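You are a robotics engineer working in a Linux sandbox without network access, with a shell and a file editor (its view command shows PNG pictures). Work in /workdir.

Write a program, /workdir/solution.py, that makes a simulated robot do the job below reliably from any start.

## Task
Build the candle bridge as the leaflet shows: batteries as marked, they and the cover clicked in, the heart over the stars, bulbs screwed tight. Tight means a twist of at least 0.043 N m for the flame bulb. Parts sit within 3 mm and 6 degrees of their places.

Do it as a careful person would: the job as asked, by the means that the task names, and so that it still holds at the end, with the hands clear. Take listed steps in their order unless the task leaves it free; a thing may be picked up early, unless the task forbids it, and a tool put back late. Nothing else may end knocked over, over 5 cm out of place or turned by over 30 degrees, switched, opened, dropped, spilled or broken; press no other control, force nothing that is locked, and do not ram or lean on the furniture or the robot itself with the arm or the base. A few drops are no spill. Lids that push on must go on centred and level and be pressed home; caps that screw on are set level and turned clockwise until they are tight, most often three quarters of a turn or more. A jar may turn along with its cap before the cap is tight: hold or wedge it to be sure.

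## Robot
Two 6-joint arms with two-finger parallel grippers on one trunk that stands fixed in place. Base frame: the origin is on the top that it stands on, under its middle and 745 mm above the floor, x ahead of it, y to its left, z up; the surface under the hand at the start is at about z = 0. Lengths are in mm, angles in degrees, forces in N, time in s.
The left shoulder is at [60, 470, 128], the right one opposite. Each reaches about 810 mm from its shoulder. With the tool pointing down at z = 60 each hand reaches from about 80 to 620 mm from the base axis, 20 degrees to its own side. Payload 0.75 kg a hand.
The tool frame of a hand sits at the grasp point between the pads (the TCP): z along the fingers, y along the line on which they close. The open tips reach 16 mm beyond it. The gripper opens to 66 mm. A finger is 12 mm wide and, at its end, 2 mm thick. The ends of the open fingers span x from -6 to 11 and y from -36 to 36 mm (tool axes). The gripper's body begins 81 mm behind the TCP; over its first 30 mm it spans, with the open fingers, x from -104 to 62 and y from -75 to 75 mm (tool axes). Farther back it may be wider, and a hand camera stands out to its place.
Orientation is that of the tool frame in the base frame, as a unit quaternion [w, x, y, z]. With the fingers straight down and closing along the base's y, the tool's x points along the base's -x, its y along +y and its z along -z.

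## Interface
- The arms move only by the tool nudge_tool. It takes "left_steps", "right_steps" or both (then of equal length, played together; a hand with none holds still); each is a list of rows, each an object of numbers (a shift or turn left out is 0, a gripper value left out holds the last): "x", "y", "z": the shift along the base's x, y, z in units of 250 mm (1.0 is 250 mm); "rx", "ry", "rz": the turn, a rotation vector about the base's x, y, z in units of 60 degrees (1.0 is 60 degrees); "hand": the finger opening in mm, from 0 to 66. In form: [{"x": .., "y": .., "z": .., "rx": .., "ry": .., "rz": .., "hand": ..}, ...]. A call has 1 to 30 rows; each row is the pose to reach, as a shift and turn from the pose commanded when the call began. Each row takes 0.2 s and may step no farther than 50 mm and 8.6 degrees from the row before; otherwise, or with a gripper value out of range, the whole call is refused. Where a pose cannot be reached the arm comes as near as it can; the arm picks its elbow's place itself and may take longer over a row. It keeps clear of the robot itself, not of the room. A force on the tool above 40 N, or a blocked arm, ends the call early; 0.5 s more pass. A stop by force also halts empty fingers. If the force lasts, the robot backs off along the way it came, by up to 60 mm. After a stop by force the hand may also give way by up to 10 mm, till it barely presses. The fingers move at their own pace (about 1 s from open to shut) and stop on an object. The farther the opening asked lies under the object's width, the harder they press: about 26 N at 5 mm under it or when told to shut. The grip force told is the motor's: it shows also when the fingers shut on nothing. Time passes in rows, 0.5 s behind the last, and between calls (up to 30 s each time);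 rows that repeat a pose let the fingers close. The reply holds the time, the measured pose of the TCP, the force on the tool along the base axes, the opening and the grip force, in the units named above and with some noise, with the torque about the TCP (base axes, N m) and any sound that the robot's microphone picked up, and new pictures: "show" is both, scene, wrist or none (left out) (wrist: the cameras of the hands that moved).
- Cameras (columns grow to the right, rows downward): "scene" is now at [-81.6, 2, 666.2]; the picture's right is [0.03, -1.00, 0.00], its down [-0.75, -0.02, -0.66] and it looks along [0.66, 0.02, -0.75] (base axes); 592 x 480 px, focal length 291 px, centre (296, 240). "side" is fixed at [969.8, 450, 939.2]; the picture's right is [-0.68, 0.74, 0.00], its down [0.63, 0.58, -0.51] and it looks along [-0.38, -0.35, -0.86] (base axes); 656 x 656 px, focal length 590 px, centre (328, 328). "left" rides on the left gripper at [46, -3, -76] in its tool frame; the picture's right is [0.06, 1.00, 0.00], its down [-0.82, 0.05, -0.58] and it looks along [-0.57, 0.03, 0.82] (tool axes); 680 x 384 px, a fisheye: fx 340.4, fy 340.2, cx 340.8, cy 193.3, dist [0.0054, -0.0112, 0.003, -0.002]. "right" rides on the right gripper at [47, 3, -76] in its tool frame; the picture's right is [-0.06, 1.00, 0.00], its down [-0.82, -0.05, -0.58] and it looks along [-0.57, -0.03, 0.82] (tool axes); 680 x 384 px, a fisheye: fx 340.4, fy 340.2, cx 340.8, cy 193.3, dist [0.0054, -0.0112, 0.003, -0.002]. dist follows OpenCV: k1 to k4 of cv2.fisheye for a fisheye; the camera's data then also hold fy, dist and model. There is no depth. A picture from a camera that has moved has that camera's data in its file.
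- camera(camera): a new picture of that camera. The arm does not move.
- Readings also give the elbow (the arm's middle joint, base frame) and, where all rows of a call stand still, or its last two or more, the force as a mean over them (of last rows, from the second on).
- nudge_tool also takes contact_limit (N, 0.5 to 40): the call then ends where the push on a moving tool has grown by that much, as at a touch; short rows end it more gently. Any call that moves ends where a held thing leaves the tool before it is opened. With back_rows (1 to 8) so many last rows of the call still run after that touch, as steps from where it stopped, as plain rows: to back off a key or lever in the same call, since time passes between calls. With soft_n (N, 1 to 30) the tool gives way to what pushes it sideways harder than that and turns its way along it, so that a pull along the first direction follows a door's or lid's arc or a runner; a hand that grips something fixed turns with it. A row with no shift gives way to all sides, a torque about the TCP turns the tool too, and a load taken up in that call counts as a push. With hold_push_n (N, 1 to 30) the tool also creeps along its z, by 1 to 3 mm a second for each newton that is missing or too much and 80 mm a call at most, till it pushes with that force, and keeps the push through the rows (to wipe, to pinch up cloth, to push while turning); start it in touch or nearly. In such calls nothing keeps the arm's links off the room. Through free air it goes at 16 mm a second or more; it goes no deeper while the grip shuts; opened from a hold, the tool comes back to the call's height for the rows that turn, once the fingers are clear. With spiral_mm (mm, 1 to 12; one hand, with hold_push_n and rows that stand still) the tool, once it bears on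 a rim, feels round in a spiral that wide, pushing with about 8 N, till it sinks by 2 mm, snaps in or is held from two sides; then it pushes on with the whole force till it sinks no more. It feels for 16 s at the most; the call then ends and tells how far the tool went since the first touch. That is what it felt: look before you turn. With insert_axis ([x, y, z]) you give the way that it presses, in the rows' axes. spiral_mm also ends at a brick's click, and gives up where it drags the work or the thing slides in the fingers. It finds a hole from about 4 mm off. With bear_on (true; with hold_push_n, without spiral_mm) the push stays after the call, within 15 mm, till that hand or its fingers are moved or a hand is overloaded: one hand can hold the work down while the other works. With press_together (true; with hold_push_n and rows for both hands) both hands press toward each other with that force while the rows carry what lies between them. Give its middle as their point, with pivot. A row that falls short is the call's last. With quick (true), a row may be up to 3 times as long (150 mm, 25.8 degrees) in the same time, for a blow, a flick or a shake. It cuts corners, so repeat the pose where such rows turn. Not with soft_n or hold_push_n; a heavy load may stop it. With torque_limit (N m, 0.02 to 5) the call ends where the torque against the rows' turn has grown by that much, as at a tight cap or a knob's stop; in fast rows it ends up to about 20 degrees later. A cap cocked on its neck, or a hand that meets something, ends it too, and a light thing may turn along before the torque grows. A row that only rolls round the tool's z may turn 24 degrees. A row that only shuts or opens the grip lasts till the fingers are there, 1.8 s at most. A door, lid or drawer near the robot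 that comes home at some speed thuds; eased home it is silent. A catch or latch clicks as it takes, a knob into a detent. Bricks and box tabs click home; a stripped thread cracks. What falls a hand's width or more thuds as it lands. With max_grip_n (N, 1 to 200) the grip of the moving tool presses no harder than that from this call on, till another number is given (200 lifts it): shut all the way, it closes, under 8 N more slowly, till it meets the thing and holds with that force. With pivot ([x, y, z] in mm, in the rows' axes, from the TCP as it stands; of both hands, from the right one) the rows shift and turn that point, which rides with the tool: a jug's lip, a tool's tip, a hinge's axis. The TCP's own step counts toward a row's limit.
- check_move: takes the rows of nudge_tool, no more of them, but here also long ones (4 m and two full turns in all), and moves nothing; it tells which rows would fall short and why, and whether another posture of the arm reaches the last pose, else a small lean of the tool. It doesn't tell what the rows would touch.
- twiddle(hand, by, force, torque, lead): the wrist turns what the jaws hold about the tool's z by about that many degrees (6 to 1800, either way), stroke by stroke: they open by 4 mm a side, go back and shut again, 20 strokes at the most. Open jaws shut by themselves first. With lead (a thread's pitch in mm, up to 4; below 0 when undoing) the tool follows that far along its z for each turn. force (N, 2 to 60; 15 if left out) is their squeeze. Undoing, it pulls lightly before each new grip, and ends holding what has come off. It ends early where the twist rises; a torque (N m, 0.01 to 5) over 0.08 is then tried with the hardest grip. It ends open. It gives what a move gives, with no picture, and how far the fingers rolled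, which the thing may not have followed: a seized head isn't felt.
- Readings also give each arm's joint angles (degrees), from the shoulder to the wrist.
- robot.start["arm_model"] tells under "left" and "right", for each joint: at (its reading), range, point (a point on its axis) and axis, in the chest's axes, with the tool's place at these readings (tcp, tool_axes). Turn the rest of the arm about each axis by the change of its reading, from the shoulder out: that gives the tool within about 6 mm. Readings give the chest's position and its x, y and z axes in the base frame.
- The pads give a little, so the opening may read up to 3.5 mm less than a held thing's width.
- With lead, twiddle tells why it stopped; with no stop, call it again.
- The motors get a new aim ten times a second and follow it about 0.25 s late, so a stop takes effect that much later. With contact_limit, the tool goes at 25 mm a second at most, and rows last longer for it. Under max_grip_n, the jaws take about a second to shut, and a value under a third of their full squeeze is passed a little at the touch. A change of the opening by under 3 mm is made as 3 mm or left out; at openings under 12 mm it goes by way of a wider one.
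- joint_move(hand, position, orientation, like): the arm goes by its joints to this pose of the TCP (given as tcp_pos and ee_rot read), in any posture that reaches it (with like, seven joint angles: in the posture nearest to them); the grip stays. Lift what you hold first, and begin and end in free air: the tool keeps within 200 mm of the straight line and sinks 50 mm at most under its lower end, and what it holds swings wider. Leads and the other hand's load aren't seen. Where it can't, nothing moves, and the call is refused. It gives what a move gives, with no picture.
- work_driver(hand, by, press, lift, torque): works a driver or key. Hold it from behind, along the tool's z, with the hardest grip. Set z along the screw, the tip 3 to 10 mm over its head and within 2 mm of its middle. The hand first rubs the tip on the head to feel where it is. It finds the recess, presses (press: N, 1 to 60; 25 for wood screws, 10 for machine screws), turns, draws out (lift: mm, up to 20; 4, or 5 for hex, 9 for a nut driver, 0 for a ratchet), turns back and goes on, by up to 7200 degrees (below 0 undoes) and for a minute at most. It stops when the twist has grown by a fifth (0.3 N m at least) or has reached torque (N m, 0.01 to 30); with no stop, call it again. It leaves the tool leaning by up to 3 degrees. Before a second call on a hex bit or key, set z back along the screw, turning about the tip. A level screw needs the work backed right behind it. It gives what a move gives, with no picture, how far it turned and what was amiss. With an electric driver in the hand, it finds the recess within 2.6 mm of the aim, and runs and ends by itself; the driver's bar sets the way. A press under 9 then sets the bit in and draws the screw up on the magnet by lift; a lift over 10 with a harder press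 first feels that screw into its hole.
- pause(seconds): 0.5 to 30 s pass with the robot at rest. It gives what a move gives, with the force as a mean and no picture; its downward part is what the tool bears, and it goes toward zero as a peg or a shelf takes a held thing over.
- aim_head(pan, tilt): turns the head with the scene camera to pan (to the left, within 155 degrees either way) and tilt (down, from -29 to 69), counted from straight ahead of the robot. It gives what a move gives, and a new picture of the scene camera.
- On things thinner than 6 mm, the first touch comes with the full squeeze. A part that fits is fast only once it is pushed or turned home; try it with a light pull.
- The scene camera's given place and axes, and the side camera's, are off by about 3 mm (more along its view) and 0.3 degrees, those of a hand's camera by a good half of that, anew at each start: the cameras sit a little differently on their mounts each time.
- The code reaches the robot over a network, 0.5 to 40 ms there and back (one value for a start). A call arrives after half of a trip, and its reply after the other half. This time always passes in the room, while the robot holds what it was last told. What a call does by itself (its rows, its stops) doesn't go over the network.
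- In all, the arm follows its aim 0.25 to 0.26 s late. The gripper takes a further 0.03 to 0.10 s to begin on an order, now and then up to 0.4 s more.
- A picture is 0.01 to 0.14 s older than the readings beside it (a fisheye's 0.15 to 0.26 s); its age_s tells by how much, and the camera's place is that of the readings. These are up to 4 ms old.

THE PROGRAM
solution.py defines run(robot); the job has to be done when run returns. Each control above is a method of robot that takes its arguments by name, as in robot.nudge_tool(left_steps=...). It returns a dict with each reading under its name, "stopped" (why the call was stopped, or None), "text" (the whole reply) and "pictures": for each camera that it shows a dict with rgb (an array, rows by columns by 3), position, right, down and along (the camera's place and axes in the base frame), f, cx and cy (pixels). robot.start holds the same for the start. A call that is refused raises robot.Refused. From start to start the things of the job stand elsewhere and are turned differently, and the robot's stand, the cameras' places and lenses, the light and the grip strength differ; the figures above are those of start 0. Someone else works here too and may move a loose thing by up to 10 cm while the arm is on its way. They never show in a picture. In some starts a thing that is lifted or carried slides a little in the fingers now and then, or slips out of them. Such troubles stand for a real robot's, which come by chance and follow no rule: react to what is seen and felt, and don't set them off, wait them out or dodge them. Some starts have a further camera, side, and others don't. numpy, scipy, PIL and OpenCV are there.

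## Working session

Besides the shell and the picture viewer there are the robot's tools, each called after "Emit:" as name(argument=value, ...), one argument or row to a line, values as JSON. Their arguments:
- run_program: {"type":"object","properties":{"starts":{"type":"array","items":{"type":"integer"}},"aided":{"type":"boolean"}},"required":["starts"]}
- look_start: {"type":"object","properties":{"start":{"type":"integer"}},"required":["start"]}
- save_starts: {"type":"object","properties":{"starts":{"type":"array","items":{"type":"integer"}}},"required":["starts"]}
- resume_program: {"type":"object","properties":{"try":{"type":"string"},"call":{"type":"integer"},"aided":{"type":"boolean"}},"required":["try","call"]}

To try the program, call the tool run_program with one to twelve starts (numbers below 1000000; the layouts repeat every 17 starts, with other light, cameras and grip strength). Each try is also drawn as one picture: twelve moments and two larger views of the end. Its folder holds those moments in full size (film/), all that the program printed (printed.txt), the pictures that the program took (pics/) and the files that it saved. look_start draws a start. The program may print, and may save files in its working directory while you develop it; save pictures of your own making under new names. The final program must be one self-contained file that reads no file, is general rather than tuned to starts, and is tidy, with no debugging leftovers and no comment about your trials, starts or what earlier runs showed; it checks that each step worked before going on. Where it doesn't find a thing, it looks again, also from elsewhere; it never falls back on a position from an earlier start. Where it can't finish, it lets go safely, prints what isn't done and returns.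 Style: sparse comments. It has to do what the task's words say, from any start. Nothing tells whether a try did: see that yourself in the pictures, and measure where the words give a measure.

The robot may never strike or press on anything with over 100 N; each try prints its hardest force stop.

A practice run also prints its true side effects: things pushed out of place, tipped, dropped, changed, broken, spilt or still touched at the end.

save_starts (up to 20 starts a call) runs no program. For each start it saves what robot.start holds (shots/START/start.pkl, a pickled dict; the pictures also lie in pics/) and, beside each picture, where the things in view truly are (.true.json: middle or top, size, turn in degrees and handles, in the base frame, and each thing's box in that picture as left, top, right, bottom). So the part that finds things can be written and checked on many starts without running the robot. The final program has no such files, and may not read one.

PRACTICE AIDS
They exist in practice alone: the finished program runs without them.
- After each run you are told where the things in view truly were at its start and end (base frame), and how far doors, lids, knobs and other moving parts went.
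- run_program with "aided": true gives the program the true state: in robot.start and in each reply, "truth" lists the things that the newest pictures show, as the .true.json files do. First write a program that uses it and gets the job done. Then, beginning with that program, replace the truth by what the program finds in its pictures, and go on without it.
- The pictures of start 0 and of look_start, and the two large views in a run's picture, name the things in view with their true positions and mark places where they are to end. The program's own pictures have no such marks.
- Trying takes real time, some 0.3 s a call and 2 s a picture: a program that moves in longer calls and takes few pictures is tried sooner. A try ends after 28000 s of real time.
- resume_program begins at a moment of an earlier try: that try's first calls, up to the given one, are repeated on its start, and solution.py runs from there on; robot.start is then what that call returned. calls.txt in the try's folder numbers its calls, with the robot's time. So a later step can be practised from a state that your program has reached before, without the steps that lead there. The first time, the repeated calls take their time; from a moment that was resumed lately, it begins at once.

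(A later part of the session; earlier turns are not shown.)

```bash
cd /workdir; cat src/60_steps.py
```

```text
# ---------------------------------------------------------------- the job

ORDER = (4, 0, 3, 1, 2)
PECKS = [(0, 0), (0, 0), (1, 0), (-1, 0), (0, 1), (0, -1), (1, 1), (-1, -1), (1, -1), (-1, 1)]
LEAFLET_SHIFT, THREAD, PROUD = 40., 1080., 2.5
# Places for the left camera, in the plinth's frame.
BEFORE, BESIDE, NEARER = (150, -170, 230), (255, -48, 248), (60, -135, 215)
# For each part that goes on a post: grip height and reach, opening, width, squeeze, the height at which it sits on
# its step, and the depths at which it may be let go.
DRESSING = {'ring': (1.5, TIPS, 48, 36, 15, 0, (62, 50, 35, 22, 12)),
            'sleeve': (40, TIPS, 38, 21.8, 15, RING_FLOOR, (62, 50, 35)),
            'bulb': (BELLY, at(z=-10), 34, 19.4, 10, POST_TALL - LOOSE_DEPTH, (LOOSE_DEPTH + 1,))}


def by_wall(T, side, tilt):
    """The tool's pose for holding the plinth by a long wall of its bay."""
    return level(T) @ at(0, 33.1 * side, 35) @ downward(180, tilt) @ at(-2.5)


def tilt_of(place):
    """The tilt at which a hand holds a round part upright."""
    return np.degrees(np.arctan2(-place[0, 2], -place[2, 2]))


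class Job(Hands):
    def __init__(self, robot):
        super().__init__(robot)
        self.cover = self.arch = self.marks = self.stars_outward = None
        self.cells, self.parts = [], {}
        self.turned, self.twists = dict.fromkeys(ORDER, 0.), {arm.side: [] for arm in self.arms}

    def survey(self):
        for arm in self.arms:
            arm.go(arm.within(up(arm.pose, max(0, 330 - arm.pose[2, 3]))))
            arm.go(self.home(arm), 45.)
            arm.find_fingertips()
        view = self.head_view()
        self.things = []
        self.plinth, *self.trays, self.leaflet = (
            self.add(kind, shape, self.spot(kind, shape, view)) for kind, shape in (
                ('plinth', plinth_shape()), ('left tray', tray_shape()), ('right tray', tray_shape()),
                ('leaflet', leaflet_shape())))
        left, right = (tray.pose for tray in self.trays)

        def part(kind, shape, tray, x, y, yaw=0):
            return self.add(kind, shape, tray @ flat(x, y, TRAY_Z, yaw) @ RESTS[kind])
        self.cells = [part('battery', cell_shape(), right, x, 74, 90) for x in (-25, 45, 115)]
        self.cover = part('cover', cover_shape(), right, 0, -10, 180)
        self.arch = part('arch', arch_shape(), right, 0, -86.5, 180)
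        rows = ('ring', ring_shape(), -75), ('sleeve', sleeve_shape(), 0), ('bulb', bulb_shape(), 75)
        self.parts = {kind: {i: part(kind, shape, left, 64 * (n - 2), y) for n, i in enumerate(ORDER)}
                      for kind, shape, y in rows}

    # ---- making room

    def strain(self, berth, leaflet):
        """How far the hands would have to tilt for a plinth there, against what each step can bear."""
        rim = carry(leaflet, SHEET_RIM)

        def tilt(arm, x, heights, head=None):
            point = carry(berth, (x, 0, 0))
            for angle in range(0, 60, 2):
                T = at(*point) @ downward(arm.bearing(point) if head is None else head, angle) @ TIPS
                if all(arm.reaches(up(T, z), 10) and arm.elbow_room(up(T, z), rim) > 8 for z in heights):
                    return angle
            return 60
        tops = ARCH_Z + np.array(STEPS) + POST_TALL
        shares = [tilt(self.right, SEATS[2], (15, 50), 90) / 34, tilt(self.right, 0, (130, 158), 90) / 26]
        shares += [tilt(self.left, POSTS[i], (tops[i] - 15, tops[i] + 50), -78) / most for i, most in ((0, 27), (1, 32))]
        shares += [min(tilt(arm, POSTS[i], [tops[i] + 7]) for arm in self.arms) / 10 for i in (1, 2)]
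        return np.linalg.norm(shares, 4)

    def berth(self, leaflet):
        """The least strain, and the pose along the leaflet's foot and between the trays at which the plinth has it."""
        room = Shape().add(tray_shape(), self.trays[0].pose).add(tray_shape(), self.trays[1].pose)
        outline = skin((-168, -38, 1), (168, 38, 12), 12)
        poses = [leaflet @ flat(38 + 13, y - leaflet[1, 3], 0, 90) for y in range(-120, 160, 5)]
        poses = [T for T in poses if room.gap(carry(T, outline)).min() > 10][::2]
        if not poses:
            raise Trouble('no room for the plinth')
        return min(((self.strain(T, leaflet), T) for T in poses), key=lambda pair: pair[0])

    def make_room(self):
        """Where the leaflet stands in the way of an arm, slides it a little toward the middle."""
        leaflet, origin = self.leaflet, self.leaflet.origin
        side = np.sign(origin[1, 3] - 45)
        if self.berth(origin)[0] < self.berth(origin @ at(y=-side * LEAFLET_SHIFT))[0] + .12:
            return
        arm = self.left if side > 0 else self.right
        for _ in range(3):
            self.park(arm)
            leaflet.put(None, self.spot('leaflet', leaflet.shape))
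            rest = LEAFLET_SHIFT + side * (inv(origin) @ leaflet.pose)[1, 3]
            if -5 < rest < 12:
                return
            self.face(arm, leaflet.pose, (90, side * 90, 400), (-173, -side * 6, 0))
            # The sheet is too poor a gauge for the arm to keep what it learns from it.
            calibration = arm.errors, arm.covariance.copy()
            self.sight(arm, leaflet)
            hold = leaflet.pose @ at(SHEET[2, 0], side * 70, SHEET[2, 2]) @ turn(-Y * 30) @ downward(-side * 90)
            hold = hold @ at(z=20) @ TIPS
            self.travel(arm, hold @ at(z=-55))
            arm.go(hold, 12.)
            arm.settle(hold, 1., 2.)
            arm.fingers(0, max_grip_n=12)
            arm.glide(shifted(hold, leaflet.pose[:3, 1] * -side * rest), 5.)
            arm.fingers(50)
            leaflet.put(None, leaflet.pose @ at(y=-side * rest))
            arm.go(arm.pose @ at(z=-55), 15.)
            arm.errors, arm.covariance = calibration
        raise Trouble('the leaflet did not slide')

    def carry_plinth(self):
        """Brings the plinth to where both hands reach all of it."""
        arm, plinth = self.left, self.plinth
        berth = self.berth(self.leaflet.pose)[1]

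        def lifts(tilt):
            return [up(by_wall(T, -1, tilt), z) for T in (plinth.pose, berth) for z in (0, 25)]
        for _ in range(5):
            if arm.held is not plinth:
                self.locate(arm, plinth, yaw_of(plinth.pose) - 180)
                miss = twist_between(berth, plinth.pose)
                if norm(miss[:2]) < 9 and abs(miss[5]) < 3:
                    return
                if not any(all(arm.reaches(T, 40) for T in lifts(tilt)) for tilt in TILTS[:15]):
                    self.draw_plinth(berth @ at(y=-70))
                    continue
                tilt = self.choose(arm, TILTS, lifts, [plinth], 26, ease=40)
                self.grasp(arm, plinth, lambda T: by_wall(T, -1, tilt), 26, 9.8, 35)
                arm.go(up(arm.pose, 24), 6.)
            self.inspect(arm)
            arm.go(up(berth, 24) @ inv(plinth.place), 12.)
            self.inspect(arm)
            arm.glide(berth @ inv(plinth.place), 6.)
            self.leave_plinth(berth)
        raise Trouble('the plinth is off its berth')

    def draw_plinth(self, goal):
        """Slides the plinth by the near wall of its bay, when it is too far off to be lifted."""
        arm, plinth = self.left, self.plinth
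        options = [(tilt, lean) for lean in (0, 8, -8, 16, -16) for tilt in TILTS[:18]]
        tilt, lean = self.choose(arm, options, lambda o: [leaning(by_wall(T, 1, o[0]), o[1]) for T in (plinth.pose, goal)],
                                 [plinth], 26, ease=35)
        self.grasp(arm, plinth, lambda T: by_wall(T, 1, tilt), 26, 9.8, 35, 10, lean)
        arm.glide(up(leaning(by_wall(goal, 1, tilt), lean), 2), 8.)
        self.leave_plinth(plinth.pose)

    def leave_plinth(self, T):
        self.release(self.left, 26, None, flat(*pos(T)[:2], 0, yaw_of(T)))
        self.plinth.doubt = 6.
        self.left.go(self.left.pose @ at(z=-40), 15.)

    def read_plinth(self):
        """Sees which way each battery is marked, and on which side the stars are."""
        arm, plinth = self.left, self.plinth
        self.face(arm, plinth.pose, (0, -100, 190), (0, 90, 0))
        view, end = arm.look(), lattice((14, 17, 20), range(-6, 7, 2), [8])
        self.need(arm, plinth, view, SURE)
        blues = [contrast(view, BLUE, plinth.pose @ at(x), end * (-1, 1, 1), end) for x in SEATS]
        if min(map(abs, blues)) < .08:
            raise Trouble('the marks are unclear')
        self.marks = [0 if blue > 0 else 180 for blue in blues]
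        plinth.shape = plinth_shape(self.marks)
        stars = lattice(np.arange(-2, 3) * 33.3, [-38], (19, 21))
        self.stars_outward = contrast(view, RED, plinth.pose, stars + X * 16.6, stars) > .12
        self.park(arm)

    # ---- batteries, cover and arch

    def posture(self, thing, place, hold, height, skip, opening, room=lambda T: True):
        """The hold with which the right hand can both take a thing and bring it to its place."""
        arm = self.right
        holds = [partial(hold, spin=spin, tilt=way * tilt)
                 for spin, way in ((0, 1), (180, -1), (180, 1), (0, -1)) for tilt in TILTS]
        holds = [hold for hold in holds
                 if all(arm.reaches(hold(thing.pose) @ at(z=-d), 4) for d in (0, 45)) and room(hold(thing.pose))]
        return self.choose(arm, holds, lambda hold: [up(hold(self.plinth.pose @ place), z) for z in (0, height)],
                           skip, opening)

    def offset(self, arm, thing, view=None):
        """How a part is seen to lie from its place on the plinth, as a twist; None if it does not show there."""
        if view is None:
            view = arm.look()
            self.need(arm, self.plinth, view)
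        for rise in (3, 25):
            fit = self.fit(arm, view, thing.shape, up(thing.pose, rise - 3), slack(1.2, rise, 2, .5), [thing], camera=False)
            if fit.good(.5, 12):
                return twist_between(thing.pose, fit.pose)
        return None

    def fit_cell(self, cell, seat):
        arm, plinth = self.right, self.plinth
        place = flat(SEATS[seat], 0, SEAT_Z, self.marks[seat])

        def hold(T, spin, tilt):
            # A shallow grip keeps the fingers off the walls of the bay.
            return level(T) @ downward(spin, tilt) @ at(-2.5, 0, -11.5 - .1 * abs(tilt))

        def goal():
            return plinth.pose @ place @ inv(cell.place)
        if cell.host is None:
            self.locate(arm, cell, yaw_of(cell.pose))
            end = lattice((15, 17, 19), (-4, 0, 4), [12.5])
            if contrast(arm.view, LIGHT, cell.pose, end, end * (-1, 1, 1) - 13.5 * X) < 0:
                cell.put(None, cell.pose @ flat(-13.5, 0, 0, 180))
                raise Trouble('the battery lies the other way round')
            miss = twist_between(plinth.pose @ place, cell.pose)
            if norm(miss[:2]) < 5 and abs(miss[5]) < 10:
                cell.put(plinth, place)
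        if cell.host is None:
            try:
                grip = self.posture(cell, place, hold, 34, [plinth, *self.cells], 26,
                                    lambda T: self.clearance(arm, [T], [cell], 42)[0] > 1)
            except Trouble:
                self.relay(arm, cell, partial(hold, spin=0, tilt=0))
                raise
            self.grasp(arm, cell, grip, 42, 26, 35)
            arm.go(up(arm.pose, 35), 15.)
        if cell.host is arm:
            self.travel(arm, arm.within(up(goal(), 35) @ at(z=-45)))
            self.need(arm, plinth, self.inspect(arm))
            arm.go(up(goal(), 36), 15.)
            self.need(arm, plinth, self.inspect(arm))
            arm.settle(up(goal(), 30))
            arm.glide(up(goal(), 6), 6.)
            self.press(arm, goal(), low=goal()[2, 3] + 5)
            if not arm.snapped and cell.pose[2, 3] > SEAT_Z + 6.5:
                raise Trouble('the battery did not enter its clips')
            self.release(arm, 29, plinth, place)
            arm.go(arm.pose @ at(z=-45), 10.)
        for x in (0, 14, -14):
            if not arm.snapped:
                self.tamp(arm, carry(cell.pose, (x, 0, 12)), yaw_of(plinth.pose), 12, PUSHES, [plinth, *self.cells])
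        miss = self.offset(arm, cell)
        if not arm.snapped and (miss is None or miss[2] > 1):
            raise Trouble('the battery did not click in')

    def observe(self, stand):
        self.face(self.left, self.plinth.pose, stand, (20, 0, PLINTH_TOP))

    def watch(self, give):
        """Measures with the left camera how the right hand's load lies to the plinth; returns the doubt that is left."""
        eye, thing, plinth = self.left, self.right.held, self.plinth
        view = eye.look()
        host = self.fit(eye, view, self.whole(plinth), plinth.pose, slack(2., .2, .05, .5), self.parts_of(plinth))
        if not host.good(.45, 40):
            raise Trouble('the plinth is not where it was')
        view.pose = plinth.pose @ inv(host.pose) @ host.camera
        sight = pos(thing.pose) - pos(view.pose)
        blur = np.c_[lever(pos(thing.pose) - pos(plinth.pose)) @ host.spread(), np.r_[.008 * sight, 0, 0, 0]]
        fit = self.fit(eye, view, thing.shape, thing.pose, np.c_[give, blur], [thing], camera=False)
        if not fit.good(SURE, 30):
            give = np.diag([6., 6., 6., 4., 4., 4.])
            fit = self.fit(eye, view, thing.shape, thing.pose, np.c_[give, blur], [thing], camera=False)
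        if not fit.good(.45, 30):
            raise Trouble(f'the {thing.kind} sits badly in the fingers')
        thing.place = inv(self.right.pose) @ twisted(thing.pose, give @ fit.z[:6])
        left = give @ np.linalg.inv(fit.information + np.eye(len(fit.z)))[:6, :6] @ give.T
        return np.linalg.cholesky(left + np.diag([.4, .4, .4, .15, .15, .15]) ** 2)

    def bring(self, place, height, stand):
        """Posts the left camera at a stand, then carries the right hand's load over its place."""
        self.observe(stand)
        self.plinth.doubt = 6.
        self.need(self.left, self.plinth)
        self.travel(self.right, up(self.plinth.pose @ place, height) @ inv(self.right.held.place))

    def align(self, place, height, stands):
        """Hovers with the right hand's load over its place on the plinth, guided by the left camera."""
        arm, thing = self.right, self.right.held

        def goal():
            return self.plinth.pose @ place @ inv(thing.place)
        give = np.diag([2.5, 2.5, 2.5, 1.5, 1.5, 1.5])
        for stand in stands:
            self.observe(stand)
            give = self.watch(give)
        for _ in range(3):
            miss = twist_between(arm.pose, up(goal(), height))
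            arm.go(up(goal(), height), 6.)
            arm.settle(up(goal(), height), .3)
            if norm(miss[:2]) < 1.5 and abs(miss[5]) < .5:
                break
            give = self.watch(give)
        return goal()

    def fit_cover(self):
        arm, plinth, cover = self.right, self.plinth, self.cover
        place = at(z=PLINTH_TOP)

        def by_tab(T, spin, tilt):
            return T @ at(z=5.5) @ downward(spin, tilt) @ TIPS
        if cover.host is None:
            cover.shape = cover_shape()
            self.locate(arm, cover, yaw_of(cover.pose))
            hold = self.posture(cover, place, by_tab, 24, [plinth, *self.cells], 12)
            lean = self.choose(arm, (0, -6, 6, -9, 9, -12, 12, -15, 15),
                               lambda a: [leaning(hold(cover.pose), a) @ at(z=-d) for d in (0, 30)], [cover], 30)
            self.grasp(arm, cover, hold, 30, 12, 30, lean=lean)
            cover.shape = cover_shape(ANY)
            arm.go(arm.pose @ at(z=-40), 15.)
        if cover.host is arm:
            self.bring(place, 22, BEFORE)
            goal = self.align(place, 12, [BEFORE, BESIDE])
            arm.glide(up(goal, 3), 4.)
            self.press(arm, goal, (2, *PUSHES))
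            if not arm.snapped:
                raise Trouble('the cover did not click in')
            self.release(arm, 30, plinth, place)
            arm.go(arm.pose @ at(z=-45), 10.)
            self.offset(self.left, cover)

    def face_heart(self):
        """Finds the arch, and turns its frame so that it carries the heart to the side of the stars."""
        arm, arch = self.right, self.arch
        self.locate(arm, arch, yaw_of(arch.pose))
        if arch.pose[1, 1] > 0:
            arch.put(None, arch.pose @ turn(Z * 180))
        self.face(arm, arch.pose, (40, -140, 210), (0, 0, 85))
        view, heart = arm.look(), lattice((-4, 0, 4), [-12], (84, 88))
        self.need(arm, arch, view, SURE)
        if (contrast(view, RED, arch.pose, heart, np.r_[heart + X * 22, heart - X * 22]) > .4) != self.stars_outward:
            arch.put(None, arch.pose @ turn(Z * 180))

    def fit_arch(self):
        arm, plinth, arch = self.right, self.plinth, self.arch
        place = at(z=ARCH_Z)

        def by_middle(T, spin, tilt):
            return T @ at(z=87) @ downward(spin, tilt) @ TIPS
        if arch.host is None:
            self.locate(arm, arch, yaw_of(arch.pose))
            self.grasp(arm, arch, self.posture(arch, place, by_middle, 30, [arch], 24), 44, 24, 45)
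            arm.go(up(arm.pose, 32), 10.)
        if arch.host is arm:
            self.bring(place, 30, BESIDE)
            for aside, spin in PECKS:
                goal = self.align(place @ flat(0, .9 * aside, 0, .4 * spin), TENON + 6, [BESIDE])
                arm.glide(up(goal, TENON - 10), 3.)
                if arch.pose[2, 3] < ARCH_Z + TENON - 6.5:
                    break
                arm.go(up(goal, TENON + 6), 6.)
            else:
                raise Trouble('the tenons did not enter')
            arm.glide(goal, 3.)
            self.watch(np.diag([1., 1., 1., .5, .5, .5]))
            for force in PUSHES[:5]:
                arm.bear(up(goal, arm.pose[2, 3] - goal[2, 3]), force)
                if arch.pose[2, 3] < ARCH_Z + 2.5:
                    break
            if arch.pose[2, 3] > ARCH_Z + 8:
                raise Trouble('the tenons are stuck')
            self.release(arm, 44, plinth, place)
            arm.go(arm.within(arm.pose @ at(z=-100)), 15.)
        self.park(arm)
        miss = self.review(arch)
        if miss is None:
            raise Trouble('the arch is not on the plinth')
        if miss[2] > PROUD:
            self.tamp(arm, carry(arch.pose, (0, 0, STEPS[2])), yaw_of(plinth.pose), 17, PUSHES[:5], [arch])
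            raise Trouble('the arch stood proud')

    # ---- rings, sleeves and bulbs

    def review(self, thing):
        """Looks at a part on the bridge, from more places unless it is plainly home; returns its least offset."""
        misses = []
        for stand in (BEFORE, NEARER, BESIDE):
            self.face(self.left, self.plinth.pose, stand, pos(inv(self.plinth.pose) @ thing.pose))
            miss = self.offset(self.left, thing)
            misses += [] if miss is None else [miss]
            if misses and misses[-1][2] < PROUD:
                break
        return min(misses, key=lambda miss: miss[2], default=None)

    def post(self, i):
        """The top of a post."""
        return self.arch.pose @ at(POSTS[i], 0, STEPS[i] + POST_TALL)

    def find_post(self, arm, i, view):
        self.need(arm, self.plinth, view)
        fit = self.fit(arm, view, post_shape(), self.post(i) @ at(z=-POST_TALL), slack(1., .3, .2, 0), [self.arch],
                       camera=False)
        return fit.pose @ at(z=POST_TALL) if fit.good(.5, 10) else self.post(i)

    def peer(self, arm, i, poses, head):
        """The pose, shifted as little as may be from one of these, from which a post's top shows past the load."""
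        socket = carry(self.post(i), skin((-10, -10, -14), (10, 10, 2), 5))
        shifts = carry(turn(Z * head), lattice(range(-56, 33, 8), range(-32, 33, 8), [0]))
        options = [(arm.view.clear(carry(inv(shifted(T, shift) @ arm.mount), socket)).mean() - norm(shift) / 200,
                    shifted(T, shift)) for T in poses for shift in shifts if arm.reaches(shifted(T, shift), 2)]
        options.sort(key=lambda option: -option[0])
        return self.choose(arm, [T for _, T in options[:40]], lambda T: [T], ease=14, load=True)

    def dress(self, kind, i):
        arm, part = self.left, self.parts[kind][i]
        grip, reach, opening, width, squeeze, height, depths = DRESSING[kind]
        bearing = arm.bearing(pos(self.post(i)))
        heads = sorted(range(-110, -5, 8), key=lambda head: abs(head - (bearing - 90) / 2))
        own = [self.parts[k][i] for k in DRESSING]

        def hold(T, head, tilt):
            return T @ at(z=grip) @ downward(head, tilt) @ (at(z=-10) if fallen else reach)

        def over(top, head, height):
            T = upright(downward(head, tilt_of(part.place)) @ part.place)
            return at(*(pos(top) + Z * height - pos(T))) @ T @ inv(part.place)

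        def passes(pose, head):
            return [shifted(pose(18), turn(Z * head)[:3, 0] * 12), pose(4), pose(-depths[-1])]
        self.park(self.right)
        seat = at(POSTS[i], 0, STEPS[i] + height)
        if part.host is None and norm(pos(inv(self.post(i)) @ part.pose)[:2]) < 8:
            part.put(self.arch, seat)
        if part.host is None:
            self.locate(arm, part, 0)
            # A part that lies on its side is taken aslant, and goes on its post with the hand aslant the other way.
            fallen = lean_of(part.pose) > 45
            options = [(head, tilt) for tilt in (range(46, 60, 2) if fallen else TILTS) for head in heads]
            _, tilt = self.choose(arm, options, lambda o: passes(lambda z: hold(at(*pos(self.post(i)) + Z * z), *o), o[0]),
                                  own, width + 6)
            try:
                head = self.choose(arm, [0] if fallen else sorted(range(-135, 136, 15), key=abs),
                                   lambda h: [hold(part.pose, h, tilt) @ at(z=-d) for d in (0, 35)], [part], opening)
            except Trouble:
                if fallen:
                    self.relay(arm, part, partial(hold, head=0, tilt=tilt))
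                raise
            self.grasp(arm, part, lambda T: hold(T, head, tilt), opening, width, 35, squeeze)
            arm.go(up(arm.pose, 30), 15.)
        if part.host is arm:
            self.inspect(arm)
            head = self.choose(arm, heads, lambda h: passes(lambda z: over(self.post(i), h, z), h), own, width + 6)
            self.travel(arm, self.peer(arm, i, [over(self.post(i), head, z) for z in (50, 60)], head))
            self.sight(arm, self.plinth, self.inspect(arm))
            for peck in PECKS:
                self.travel(arm, self.peer(arm, i, [over(self.post(i), head, z) for z in (12, 20)], head))
                top = shifted(self.find_post(arm, i, self.inspect(arm)), np.r_[peck, 0])
                arm.go(over(top, head, 6), 8.)
                arm.settle(over(top, head, 5), .3)
                arm.glide(over(top, head, -7), 2.5)
                if part.pose[2, 3] < top[2, 3] - 3.5:
                    break
                arm.go(over(top, head, 8), 6.)
            else:
                raise Trouble(f'the {kind} did not go on')
            depth = self.choose(arm, depths, lambda d: [over(top, head, -d)], own, width + 6)
            arm.glide(over(top, head, -depth), 6.)
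            if part.pose[2, 3] > top[2, 3] - min(depth - 3.5, 12):
                raise Trouble(f'the {kind} caught on its post')
            self.release(arm, width + 7, self.arch, seat)
            if kind == 'sleeve':
                # Up here it stands against the white leaflet.
                part.shape = sleeve_shape(ANY, ANY)
            self.withdraw(arm)
        miss = self.review(part)
        if miss is None:
            self.search(arm, part)
            raise Trouble(f'the {kind} fell off')
        if miss[2] > PROUD and kind != 'bulb':
            rim = carry(part.pose, Z * (RING_FLOOR if kind == 'ring' else 65))
            self.tamp(arm, rim + miss[:3], heads[0], 16, PUSHES[:2], [self.arch, *own])
            raise Trouble(f'the {kind} stood proud')

    def stroke_for(self, arm, i, tilt):
        """The longest run of headings through which the hand can roll round a bulb at that tilt."""
        belly, toward = carry(self.parts['bulb'][i].pose, Z * BELLY), arm.bearing(pos(self.post(i)))
        own = [self.parts[kind][i] for kind in DRESSING] + [self.other(arm)]
        best, run = [], []
        for off in range(160, -161, -10):
            T = at(*belly) @ downward(toward + off, tilt, toward) @ at(z=-10)
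            free = (tilt * abs(np.sin(off * RAD)) < 6.5 and arm.reaches(T, 7)
                    and self.clearance(arm, [T], own, 28)[0] > 4)
            run = run + [toward + off] if free else []
            best = max(best, run, key=len)
        return best

    def screw(self, i):
        bulb = self.parts['bulb'][i]
        for tilt, arm in ((tilt, arm) for tilt in range(0, 20, 2) for arm in self.arms):
            heads = self.stroke_for(arm, i, tilt)
            if len(heads) > 4:
                break
        else:
            raise Trouble('no arm reaches the bulb')
        self.park(self.other(arm))
        toward = arm.bearing(pos(self.post(i)))

        def hold(T, head=heads[0]):
            return at(*carry(T, Z * BELLY)) @ downward(head, tilt, toward) @ at(z=-10)

        def seen():
            for _ in range(2):
                view = arm.look()
                self.sight(arm, self.plinth, view)
                fit = Fit(view, bulb.shape, bulb.pose, slack(1.5, 1.5, 1.5, 0), camera=False)
                if fit.good(.45, 15):
                    return fit.pose
            raise Trouble('the bulb is not in its socket')
        middle = heads[len(heads) // 2]
        self.overlook(arm, carry(bulb.pose, Z * 50), toward, 25)
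        T = seen()
        arm.fingers(30)
        self.travel(arm, self.tucked(arm, up(hold(T, middle), 42)))
        arm.go(hold(T, middle), 10.)
        arm.roll(middle - heads[0])
        squeeze, proof = 10, 0
        while self.turned[i] < 2 * THREAD + 300:
            arm.settle(hold(seen()), .35, 1.)
            arm.fingers(0, max_grip_n=squeeze)
            if not 15 < arm.opening < 21:
                raise Trouble('missed the bulb')
            arm.bear(arm.pose, 2)
            rolled, tight = self.stroke(arm, heads[0] - heads[-1], THREAD - 180 - self.turned[i])
            self.turned[i] += rolled
            bulb.place[2, 3] = STEPS[i] + POST_TALL - np.interp(self.turned[i], (0, THREAD), (LOOSE_DEPTH, TIGHT_DEPTH))
            arm.rest()
            arm.fingers(28)
            # A stop counts once it has held through fresh grips; an early one has to hold through more.
            proof = proof + 1 + (self.turned[i] > THREAD - 60) if tight else 0
            if proof >= 4:
                arm.roll(heads[0] - middle - rolled)
                self.withdraw(arm)
                return
            arm.roll(-rolled)
            squeeze += 2 * (self.turned[i] > THREAD + 270 and not tight)
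        raise Trouble('the bulb does not come tight')

    def stroke(self, arm, length, free):
        """Rolls the held bulb on, in long strides while it is sure to be free; tells how far, and if it came tight."""
        rolled, earlier = 0, self.twists[arm.side]
        while rolled + 20 <= length:
            stride = min(60 if rolled < free else 20, length - rolled)
            arm.roll(stride)
            rolled += stride
            usual, twists = np.median(earlier + [.04] * 3), [arm.twist]
            while twists[0] > usual + .04 and len(twists) < 6:
                arm.roll(2.)
                rolled += 2
                twists.append(arm.twist)
            if len(twists) > 1 and np.mean(twists[1:]) > usual + .05:
                return rolled, True
            if free > -180:
                earlier.append(twists[0])
        return rolled, False

    def look_over(self):
        """The bulbs hold all else on the posts."""
        self.park(self.right)
        for i, bulb in self.parts['bulb'].items():
            if self.review(bulb) is None:
                raise Trouble(f'bulb {i + 1} has left its socket')

    # ---- the whole

    def steps(self):
        yield 'survey', self.survey
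        yield 'making room', self.make_room
        yield 'plinth', self.carry_plinth
        yield 'markings', self.read_plinth
        for seat, cell in enumerate(self.cells):
            yield f'battery {seat + 1}', partial(self.fit_cell, cell, seat)
        yield 'cover', self.fit_cover
        yield 'heart', self.face_heart
        yield 'arch', self.fit_arch
        for kind in DRESSING:
            for i in ORDER:
                yield f'{kind} {i + 1}', partial(self.dress, kind, i)
                if kind == 'bulb':
                    yield f'tightening bulb {i + 1}', partial(self.screw, i)
        yield 'last look', self.look_over

    def attempt(self, name, step, tries=8):
        for again in range(tries):
            try:
                if again:
                    self.recover()
                if again in (3, 6) and self.plinth and self.plinth.host is None:
                    self.search(self.left, self.plinth)
                step()
                return True
            except (Trouble, self.robot.Refused, np.linalg.LinAlgError) as trouble:
                print(f'{name}: {trouble}')
        return False

    def finish(self):
        for arm in self.arms:
            if not self.attempt('clearing the hands', partial(self.set_back, arm), 3) and arm.held:
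                print(f'the {arm.side} hand still holds the {arm.held.kind}')


def run(robot):
    job = Job(robot)
    failed = next((name for name, step in job.steps() if not job.attempt(name, step)), None)
    job.finish()
    print(f'not done: {failed} and all steps after it' if failed else 'the candle bridge is built')
```

```bash
cd /workdir; cat src/45_bench.py src/50_job.py
```

```text
# ---------------------------------------------------------------- the bench: what is where, and how to get there

TIPS = at(-2.5, 0, -17)
TILTS = range(0, 46, 2)
SHEET_RIM = np.linspace(SHEET, np.roll(SHEET, 1, 0), 40).reshape(-1, 3)
WEIGHTS = {'plinth': 4.5, 'battery': .7, 'cover': .4, 'arch': 1.6}


class Thing:
    """A thing lies free, or rides at its place on a host: another thing or an arm."""

    def __init__(self, kind, shape, pose):
        self.kind, self.shape, self.weight = kind, shape, WEIGHTS.get(kind, 0.)
        self.host, self.place, self.origin, self.doubt, self.askew = None, pose, pose, 6., False

    @property
    def pose(self):
        return self.place if self.host is None else self.host.pose @ self.place

    def put(self, host, place, doubt=3.):
        self.host, self.place, self.doubt = host, place, doubt

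    def part_of(self, other):
        return self is other or isinstance(self.host, Thing) and self.host.part_of(other)


def vantage(arm, eye, target):
    """The tool's pose that puts its camera at a point, looking at another."""
    T = downward(heading(target - eye), angle_between(target - eye, -Z) - 35)
    return shifted(T, eye - pos(T @ arm.mount))


class Bench:
    def __init__(self, robot):
        self.robot = robot
        self.arms = self.left, self.right = Arm(robot, 'left'), Arm(robot, 'right')
        self.things, self.trays, self.plinth, self.leaflet = [], [], None, None

    def add(self, kind, shape, pose):
        self.things.append(Thing(kind, shape, pose))
        return self.things[-1]

    def other(self, arm):
        return self.right if arm is self.left else self.left

    # ---- getting about

    def obstacles(self, arm, skip, points, within):
        """The solids near some points, but for the arm's own and the skipped things."""
        room, other = Shape(), self.other(arm)
        if other not in skip:
            room.add(hand_shape(other.opening), other.pose)
        for thing in self.things:
            radius = np.linalg.norm(np.vstack(thing.shape.corners), axis=1).max()
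            near = np.linalg.norm(points - pos(thing.pose), axis=1).min() < radius + within
            if near and thing not in skip and thing is not arm.held:
                room.add(thing.shape, thing.pose, edges=False)
        return room

    def clearance(self, arm, poses, skip=(), opening=None, load=True):
        hulls = [arm.hull(T, opening, load) for T in poses]
        room = self.obstacles(arm, skip, np.vstack([points[::3] for points, _ in hulls]), 70)
        room.box((-2000, -2000, -50), (2000, 2000, -4))
        gaps = [(room.gap(points) - radii).min() for points, radii in hulls]
        if self.leaflet and self.leaflet not in skip:
            gaps = np.minimum(gaps, [arm.elbow_room(T, carry(self.leaflet.pose, SHEET_RIM)) for T in poses])
        return np.array(gaps)

    def tucked(self, arm, T, spare=6.):
        """T, drawn in until the arm reaches it with its elbow clear of the leaflet."""
        for more in range(0, 40, 4):
            pose = arm.within(T, spare + more)
            if not self.leaflet or arm.elbow_room(pose, carry(self.leaflet.pose, SHEET_RIM)) > 8:
                break
        return pose

    def choose(self, arm, options, poses, skip=(), opening=None, ease=20, load=False):
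        """The first option for which the arm reaches all of poses(option) with ease and keeps clear."""
        gaps = {}
        for spare, margin in ((ease, 6), (14, 6), (8, 4), (2, 1)):
            for i, option in enumerate(options):
                if all(arm.reaches(T, spare) for T in poses(option)):
                    if i not in gaps:
                        gaps[i] = self.clearance(arm, poses(option), skip, opening, load).min()
                    if gaps[i] >= margin:
                        return option
        raise Trouble(f'the {arm.side} arm finds no posture for it')

    def route(self, arm, goal, margin=22.):
        """A clear way to the goal: direct, or else up, across and down."""
        start = arm.pose
        ends = self.clearance(arm, [start, goal])
        best = -np.inf, None
        for height in (0, *np.arange(min(start[2, 3], goal[2, 3]) + 30, 420, 30)):
            a, b = (self.tucked(arm, up(T, height - T[2, 3])) if height > T[2, 3] else T for T in (start, goal))
            poses = arm.swing(a, b, 45)
            poses = (line(start, a, 30) if a is not start else []) + poses + (line(b, goal, 30) if b is not goal else [])
            if not all(arm.reaches(T, -4) for T in poses):
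                continue
            near = [np.array([norm(pos(T) - pos(end)) for T in poses]) for end in (start, goal)]
            need = np.minimum(np.minimum(ends[0] - 1 + .15 * near[0], ends[1] - 1 + .15 * near[1]), margin)
            spare = (self.clearance(arm, poses) - need).min()
            if spare > best[0]:
                best = spare, poses
            if spare >= 0:
                break
        if best[0] < -margin / 2:
            raise Trouble(f'no clear way for the {arm.side} arm')
        return best[1]

    def travel(self, arm, goal):
        if not arm.follow(self.route(arm, goal)):
            raise Trouble(f'the {arm.side} arm was stopped on its way')

    def home(self, arm):
        return at(310, arm.base[1, 3] * 1.08, 300) @ downward(0)

    def park(self, arm):
        if norm(pos(arm.pose) - pos(self.home(arm))) > 30:
            self.travel(arm, self.home(arm))

    # ---- seeing

    def parts_of(self, thing):
        return [part for part in self.things if part.part_of(thing)]

    def whole(self, thing):
        """The shape of a thing with all that rides on it."""
        shape = Shape()
        for part in self.parts_of(thing):
            shape.add(part.shape, inv(thing.pose) @ part.pose)
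        return shape

    def fit(self, arm, view, shape, pose, give, skip, **options):
        """Fits a shape, minding what else stands in the camera's way."""
        own = view.blocker
        sights = np.linspace(pos(view.pose), pos(pose), 6)
        view.blocker = Shape().add(own).add(self.obstacles(arm, skip, sights, 60), inv(view.pose), edges=False)
        fit = Fit(view, shape, pose, give, **options)
        view.blocker = own
        return fit

    def sight(self, arm, thing, view=None, least=.45):
        """Fits a free thing in the arm's picture; updates its pose and the arm's calibration."""
        view = view or arm.look()
        give = slack(thing.doubt, 7, 6, 6) if thing.askew else slack(thing.doubt, .2, .05, thing.doubt / 3)
        fit = self.fit(arm, view, self.whole(thing), thing.pose, give, self.parts_of(thing))
        if not fit.good(least, 20):
            return None
        thing.put(None, arm.learn(fit) if fit.k else fit.pose)
        return fit

    def need(self, arm, thing, view=None, least=.45):
        fit = self.sight(arm, thing, view, least)
        if fit is None:
            raise Trouble(f'the {thing.kind} is not where it was')
        return fit
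# ---------------------------------------------------------------- handling

PINCH = np.array([2.5, 0, 12])
PUSHES = (4, 8, 12, 16, 20, 24, 28)
SURE = .62
# For each large thing: its possible headings, and where on the bench to seek it.
LARGE = {'plinth': (range(0, 180, 4), (230, 720), (-620, 620)),
         'left tray': (range(-44, 46, 3), (230, 720), (100, 700)),
         'right tray': (range(-44, 46, 3), (230, 720), (-700, 0)),
         'leaflet': (range(-20, 21, 2), (0, 330), (-420, 420))}
# For each thing that may roll off: a frame at its middle as it lies, and its width and length.
HANDLES = {'battery': (at(), 26, 50), 'fallen sleeve': (at(z=32.5) @ turn(Y * -90), 21.8, 65),
           'fallen bulb': (at(z=25) @ turn(Y * -90), 19.4, 50)}


def leaning(T, lean):
    """A tool pose, leant toward one of its fingers."""
    return T @ at(*PINCH) @ turn(X * lean) @ at(*-PINCH)


class Hands(Bench):
    def head_view(self, pan=0., tilt=48.):
        return View(self.robot.aim_head(pan=pan, tilt=tilt)['pictures']['scene'])

    def spot(self, kind, shape, view=None):
        """Finds one of the large things with the head camera."""
        for aim in ((0, 48), (0, 40), (15, 55), (-15, 55)):
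            view = view or self.head_view(*aim)
            (T, cover), = scan(view, kind.split()[-1], *LARGE[kind])
            fit = Fit(view, shape, T @ at(x=94 * (kind == 'leaflet')), slack(10, 0, 0, 3))
            if cover > .3 and fit.good(.4):
                return fit.pose
            view = None
        raise Trouble(f'the {kind} is not in sight')

    def face(self, arm, T, eye, target):
        """Brings the camera of an open hand to a point of the frame T, looking at another."""
        pose = self.tucked(arm, vantage(arm, carry(T, eye), carry(T, target)))
        if norm(twist_between(arm.pose, pose)) > 8:
            self.travel(arm, pose)
        if arm.opening < OPEN - 3:
            arm.fingers(OPEN)

    def overlook(self, arm, point, head, away=85.):
        """Holds the open hand over a point."""
        def pose(option):
            return at(*point) @ downward(*option[:2]) @ TIPS @ at(z=-away - option[2])
        options = [(head + swerve, tilt, more) for more in (0, 40, 80) for swerve in (0, -25, 25, arm.bearing(point) - head)
                   for tilt in TILTS[::2]]
        self.travel(arm, pose(self.choose(arm, options, lambda option: [pose(option)], opening=OPEN)))
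        if arm.opening < OPEN - 3:
            arm.fingers(OPEN)

    def locate(self, arm, thing, head):
        for last in (False, True):
            corners = carry(thing.pose, np.vstack(thing.shape.corners))
            top = np.r_[(corners.min(0) + corners.max(0))[:2] / 2, corners[:, 2].max()]
            self.overlook(arm, top + carry(turn(Z * head), -12 * X), head, 70)
            if (self.need if last else self.sight)(arm, thing, least=SURE):
                return
            self.search(arm, thing)

    def ground(self, thing, points):
        """The height on which a thing would come to rest at each point."""
        levels = [(tray, TRAY_LONG, TRAY_WIDE, TRAY_Z) for tray in self.trays] + [(self.plinth, 336, 76, PLINTH_TOP)]
        if thing.kind == 'battery':
            levels.append((self.plinth, 184, 56, CLIPS_Z))
        heights = np.zeros(points.shape[:-1])
        for under, long, wide, height in levels:
            within = (abs(carry(inv(under.pose), points)[..., :2]) < (long / 2, wide / 2)).all(-1)
            heights = np.where(within & (under is not thing), height, heights)
        return heights

    def search(self, arm, thing):
        """Looks all round for a thing that is not where it was."""
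        if thing.kind in LARGE:
            for each in self.arms:
                self.park(each)
            found = self.spot(thing.kind, self.whole(thing))
            thing.put(None, found @ turn(Z * 180 * (abs(wrap(yaw_of(found) - yaw_of(thing.pose))) > 90)), 6.)
            return
        last = pos(thing.pose) * (1, 1, 0)
        lookouts = lattice((330, 460, 590), np.arange(-70, 600, 130) * np.sign(arm.base[1, 3]), [0])
        for point in [last, *sorted(lookouts, key=lambda point: norm(point - last))]:
            try:
                self.overlook(arm, point + Z * (70 + 130 * (thing.kind == 'arch')), arm.bearing(point), 120)
            except Trouble:
                continue
            found = self.recognise(arm, thing, point)
            if found is not None:
                thing.put(None, found, 6.)
                thing.askew = True
                return
        raise Trouble(f'the {thing.kind} is nowhere to be seen')

    def recognise(self, arm, thing, point):
        """The pose of a small thing, if the arm's picture shows it somewhere round a point."""
        view = arm.look()
        view.blocker.add(self.obstacles(arm, [thing], point[None], 400), inv(view.pose), edges=False)
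        twins = [pos(other.pose) for other in self.things if other.kind == thing.kind and other is not thing]
        fits = []
        for way in (way for way in RESTS if way.endswith(thing.kind)):
            long, wide = PATCHES[way][2:]
            yaws = yaw_of(thing.pose) + (np.arange(-90, 90, 10) if long > wide else np.zeros(1))
            spots = scan(view, way, yaws, point[0] + (-200, 200), point[1] + (-240, 240), 5, partial(self.ground, thing))
            fits += [Fit(view, thing.shape, T @ turn(Z * end) @ RESTS[way], slack(10, 6, 5, 10))
                     for T, cover in spots if cover > .12 for end in ((0, 180) if way in HANDLES else (0,))]
        fits = [fit for fit in fits if fit.good(SURE) and all(norm(pos(fit.pose) - twin) > 15 for twin in twins)]
        return max(fits, key=lambda fit: fit.share).pose if fits else None

    def grasp(self, arm, thing, hold, opening, width, away, squeeze=200, lean=0.):
        """Takes a thing; hold(pose) gives the tool's pose for it."""
        def aim(away=0.):
            return leaning(hold(thing.pose), lean) @ at(z=-away)
        self.travel(arm, aim(away))
        self.need(arm, thing, least=SURE)
        arm.fingers(opening)
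        arm.settle(aim(away), 1., 3.)
        arm.go(aim(4), 12.)
        arm.settle(aim(), .6, 1.2, tries=6)
        arm.fingers(0, max_grip_n=squeeze)
        if not width - 4.5 < arm.opening < width + 2 + abs(lean) / 3:
            raise Trouble(f'missed the {thing.kind}')
        # The jaws centre and square the thing; what remains of the miss is a slide and a turn between them.
        miss = inv(arm.pose) @ hold(thing.pose)
        slide = np.r_[carry(miss, PINCH) - PINCH, rotvec(miss)] * (1, 0, 1, 0, 1, 0)
        thing.origin = thing.pose
        thing.put(arm, twisted(inv(hold(thing.pose)) @ thing.pose, slide, PINCH))
        arm.held, arm.span, arm.snapped = thing, arm.opening, False

    def relay(self, taker, thing, hold):
        """Moves a thing that lies in a tight spot to open ground, where an arm has room for that hold."""
        way = next(way for way in HANDLES if way.endswith(thing.kind))
        handle, across, along = HANDLES[way]

        def by_handle(T, spin, tilt, lean):
            return leaning(T @ handle @ downward(spin, tilt) @ at(-2.5, 0, -11.5), lean)

        def passes(T, hold):
            return [hold(T) @ at(z=-d) for d in (0, 35)]
        # The fingers may reach down the sloping rim of a tray, and into the battery bay.
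        skip = [thing, *self.trays] + [self.plinth] * int(self.ground(thing, pos(thing.pose)) == CLIPS_Z)
        places = sorted(lattice(range(400, 561, 25), range(-125, 226, 35), [0]), key=lambda p: norm(p - pos(thing.pose)))
        room = self.obstacles(taker, [thing], np.array(places), 100)
        spots = [flat(*place, yaw) @ RESTS[way] for place in places if room.gap(place + Z * 10) > 50
                 for yaw in range(0, 360, 30)]
        spots = [T for T in spots if all(taker.reaches(pose, 20) for pose in passes(T, hold))]
        grips = [(across, (0, 180), (0, 10, -10, 20, -20))] + [(along, (90, -90), (0,))] * (along < OPEN - 9)
        for arm, (width, spins, leans) in product((taker, self.other(taker)), grips):
            options = [partial(by_handle, spin=spin, tilt=sign * tilt, lean=lean)
                       for tilt, lean, sign, spin in product(range(0, 37, 12), leans, (1, -1), spins)]
            try:
                grip = self.choose(arm, options, partial(passes, thing.pose), skip, width + 9)
                spot = self.choose(taker, [T for T in spots if all(arm.reaches(pose, 14) for pose in passes(T, grip))],
                                   lambda T: passes(T, hold), [thing], OPEN)
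            except Trouble:
                continue
            self.park(self.other(arm))
            self.locate(arm, thing, arm.bearing(pos(thing.pose)))
            self.grasp(arm, thing, grip, width + 9, width, 35, 15)
            arm.go(up(arm.pose, 30), 10.)
            thing.origin = up(spot, -1)
            self.set_back(arm)
            return
        raise Trouble(f'the {thing.kind} lies where no hand gets at it')

    def play(self, arm, sizes=(2, .5, 2, 2, 3, 1.5)):
        """The twists that the held thing may take in the fingers."""
        T = arm.pose
        return lever(pos(arm.held.pose) - carry(T, PINCH)) @ np.kron(np.eye(2), T[:3, :3]) @ np.diag(sizes)

    def inspect(self, arm):
        """A picture in which it is measured how the held thing sits in the fingers."""
        view, thing = arm.look(), arm.held
        fit = Fit(view, thing.shape, thing.pose, self.play(arm), camera=False)
        if not fit.good(SURE):
            wider = Fit(view, thing.shape, thing.pose, 3 * self.play(arm), camera=False)
            fit = wider if wider.share > fit.share + .08 else fit
        if not fit.good(.45, 10):
            raise Trouble(f'the {thing.kind} sits badly in the fingers')
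        thing.place = inv(arm.pose) @ fit.pose
        view.blocker.add(thing.shape, inv(view.pose) @ fit.pose, edges=False)
        return view

    def release(self, arm, opening, host, place):
        arm.rest()
        arm.let_go().put(host, place)
        arm.fingers(opening)

    def press(self, arm, goal, forces=PUSHES, low=-np.inf):
        """Pushes down ever harder until something snaps, or the hand stalls below a height."""
        for force in forces:
            height = arm.pose[2, 3]
            if arm.snapped or not arm.bear(up(goal, height - goal[2, 3]), force):
                return
            if height - 1 < arm.pose[2, 3] < low:
                return

    def tamp(self, arm, point, head, opening, forces, skip):
        """Presses on a point with the tips of the empty fingers."""
        def pose(tilt, height=0.):
            return at(*point) @ at(z=height) @ downward(head, tilt) @ at(-2.5 - min(tilt / 2, 4.5), 0, -17)
        tilt = self.choose(arm, TILTS, lambda t: [pose(t, z) for z in (0, 30)], skip, opening)
        self.travel(arm, pose(tilt, 30))
        arm.fingers(opening)
        arm.go(pose(tilt, 14), 8.)
        arm.settle(pose(tilt, 12), .7, 2.)
        arm.glide(pose(tilt), 4.)
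        self.press(arm, pose(tilt), forces)
        arm.rest()
        arm.go(pose(tilt, 30), 8.)

    def withdraw(self, arm):
        """Rises until the hand and its load are clear."""
        arm.rest()
        for _ in range(4):
            if self.clearance(arm, [arm.pose], [self.leaflet])[0] > 18:
                break
            arm.glide(self.tucked(arm, up(arm.pose, 24), 2), 8.)

    def recover(self):
        for thing in self.things:
            thing.doubt = max(thing.doubt, 8.)
        for arm in self.arms:
            if arm.dropped:
                thing, arm.dropped = arm.dropped, None
                point = pos(thing.pose)
                below = flat(*point[:2], self.ground(thing, point), yaw_of(thing.pose))
                thing.put(None, below @ RESTS.get(thing.kind, at()), 8.)
                thing.askew = thing is not self.plinth
            if not arm.held and arm.opening < 45:
                arm.fingers(max(arm.opening, arm.span) + 6)
            self.withdraw(arm)

    def set_back(self, arm):
        """Returns what a hand holds to where it was taken from, and clears the hand."""
        if not arm.held and arm.opening < 45:
            arm.fingers(max(arm.opening, arm.span) + 6)
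        self.withdraw(arm)
        if arm.held:
            thing = arm.held
            goal = thing.origin @ inv(thing.place)
            self.travel(arm, self.tucked(arm, up(goal, 30)))
            arm.glide(goal, 5.)
            self.release(arm, arm.span + 12, None, thing.origin)
            self.withdraw(arm)
        self.park(arm)
```

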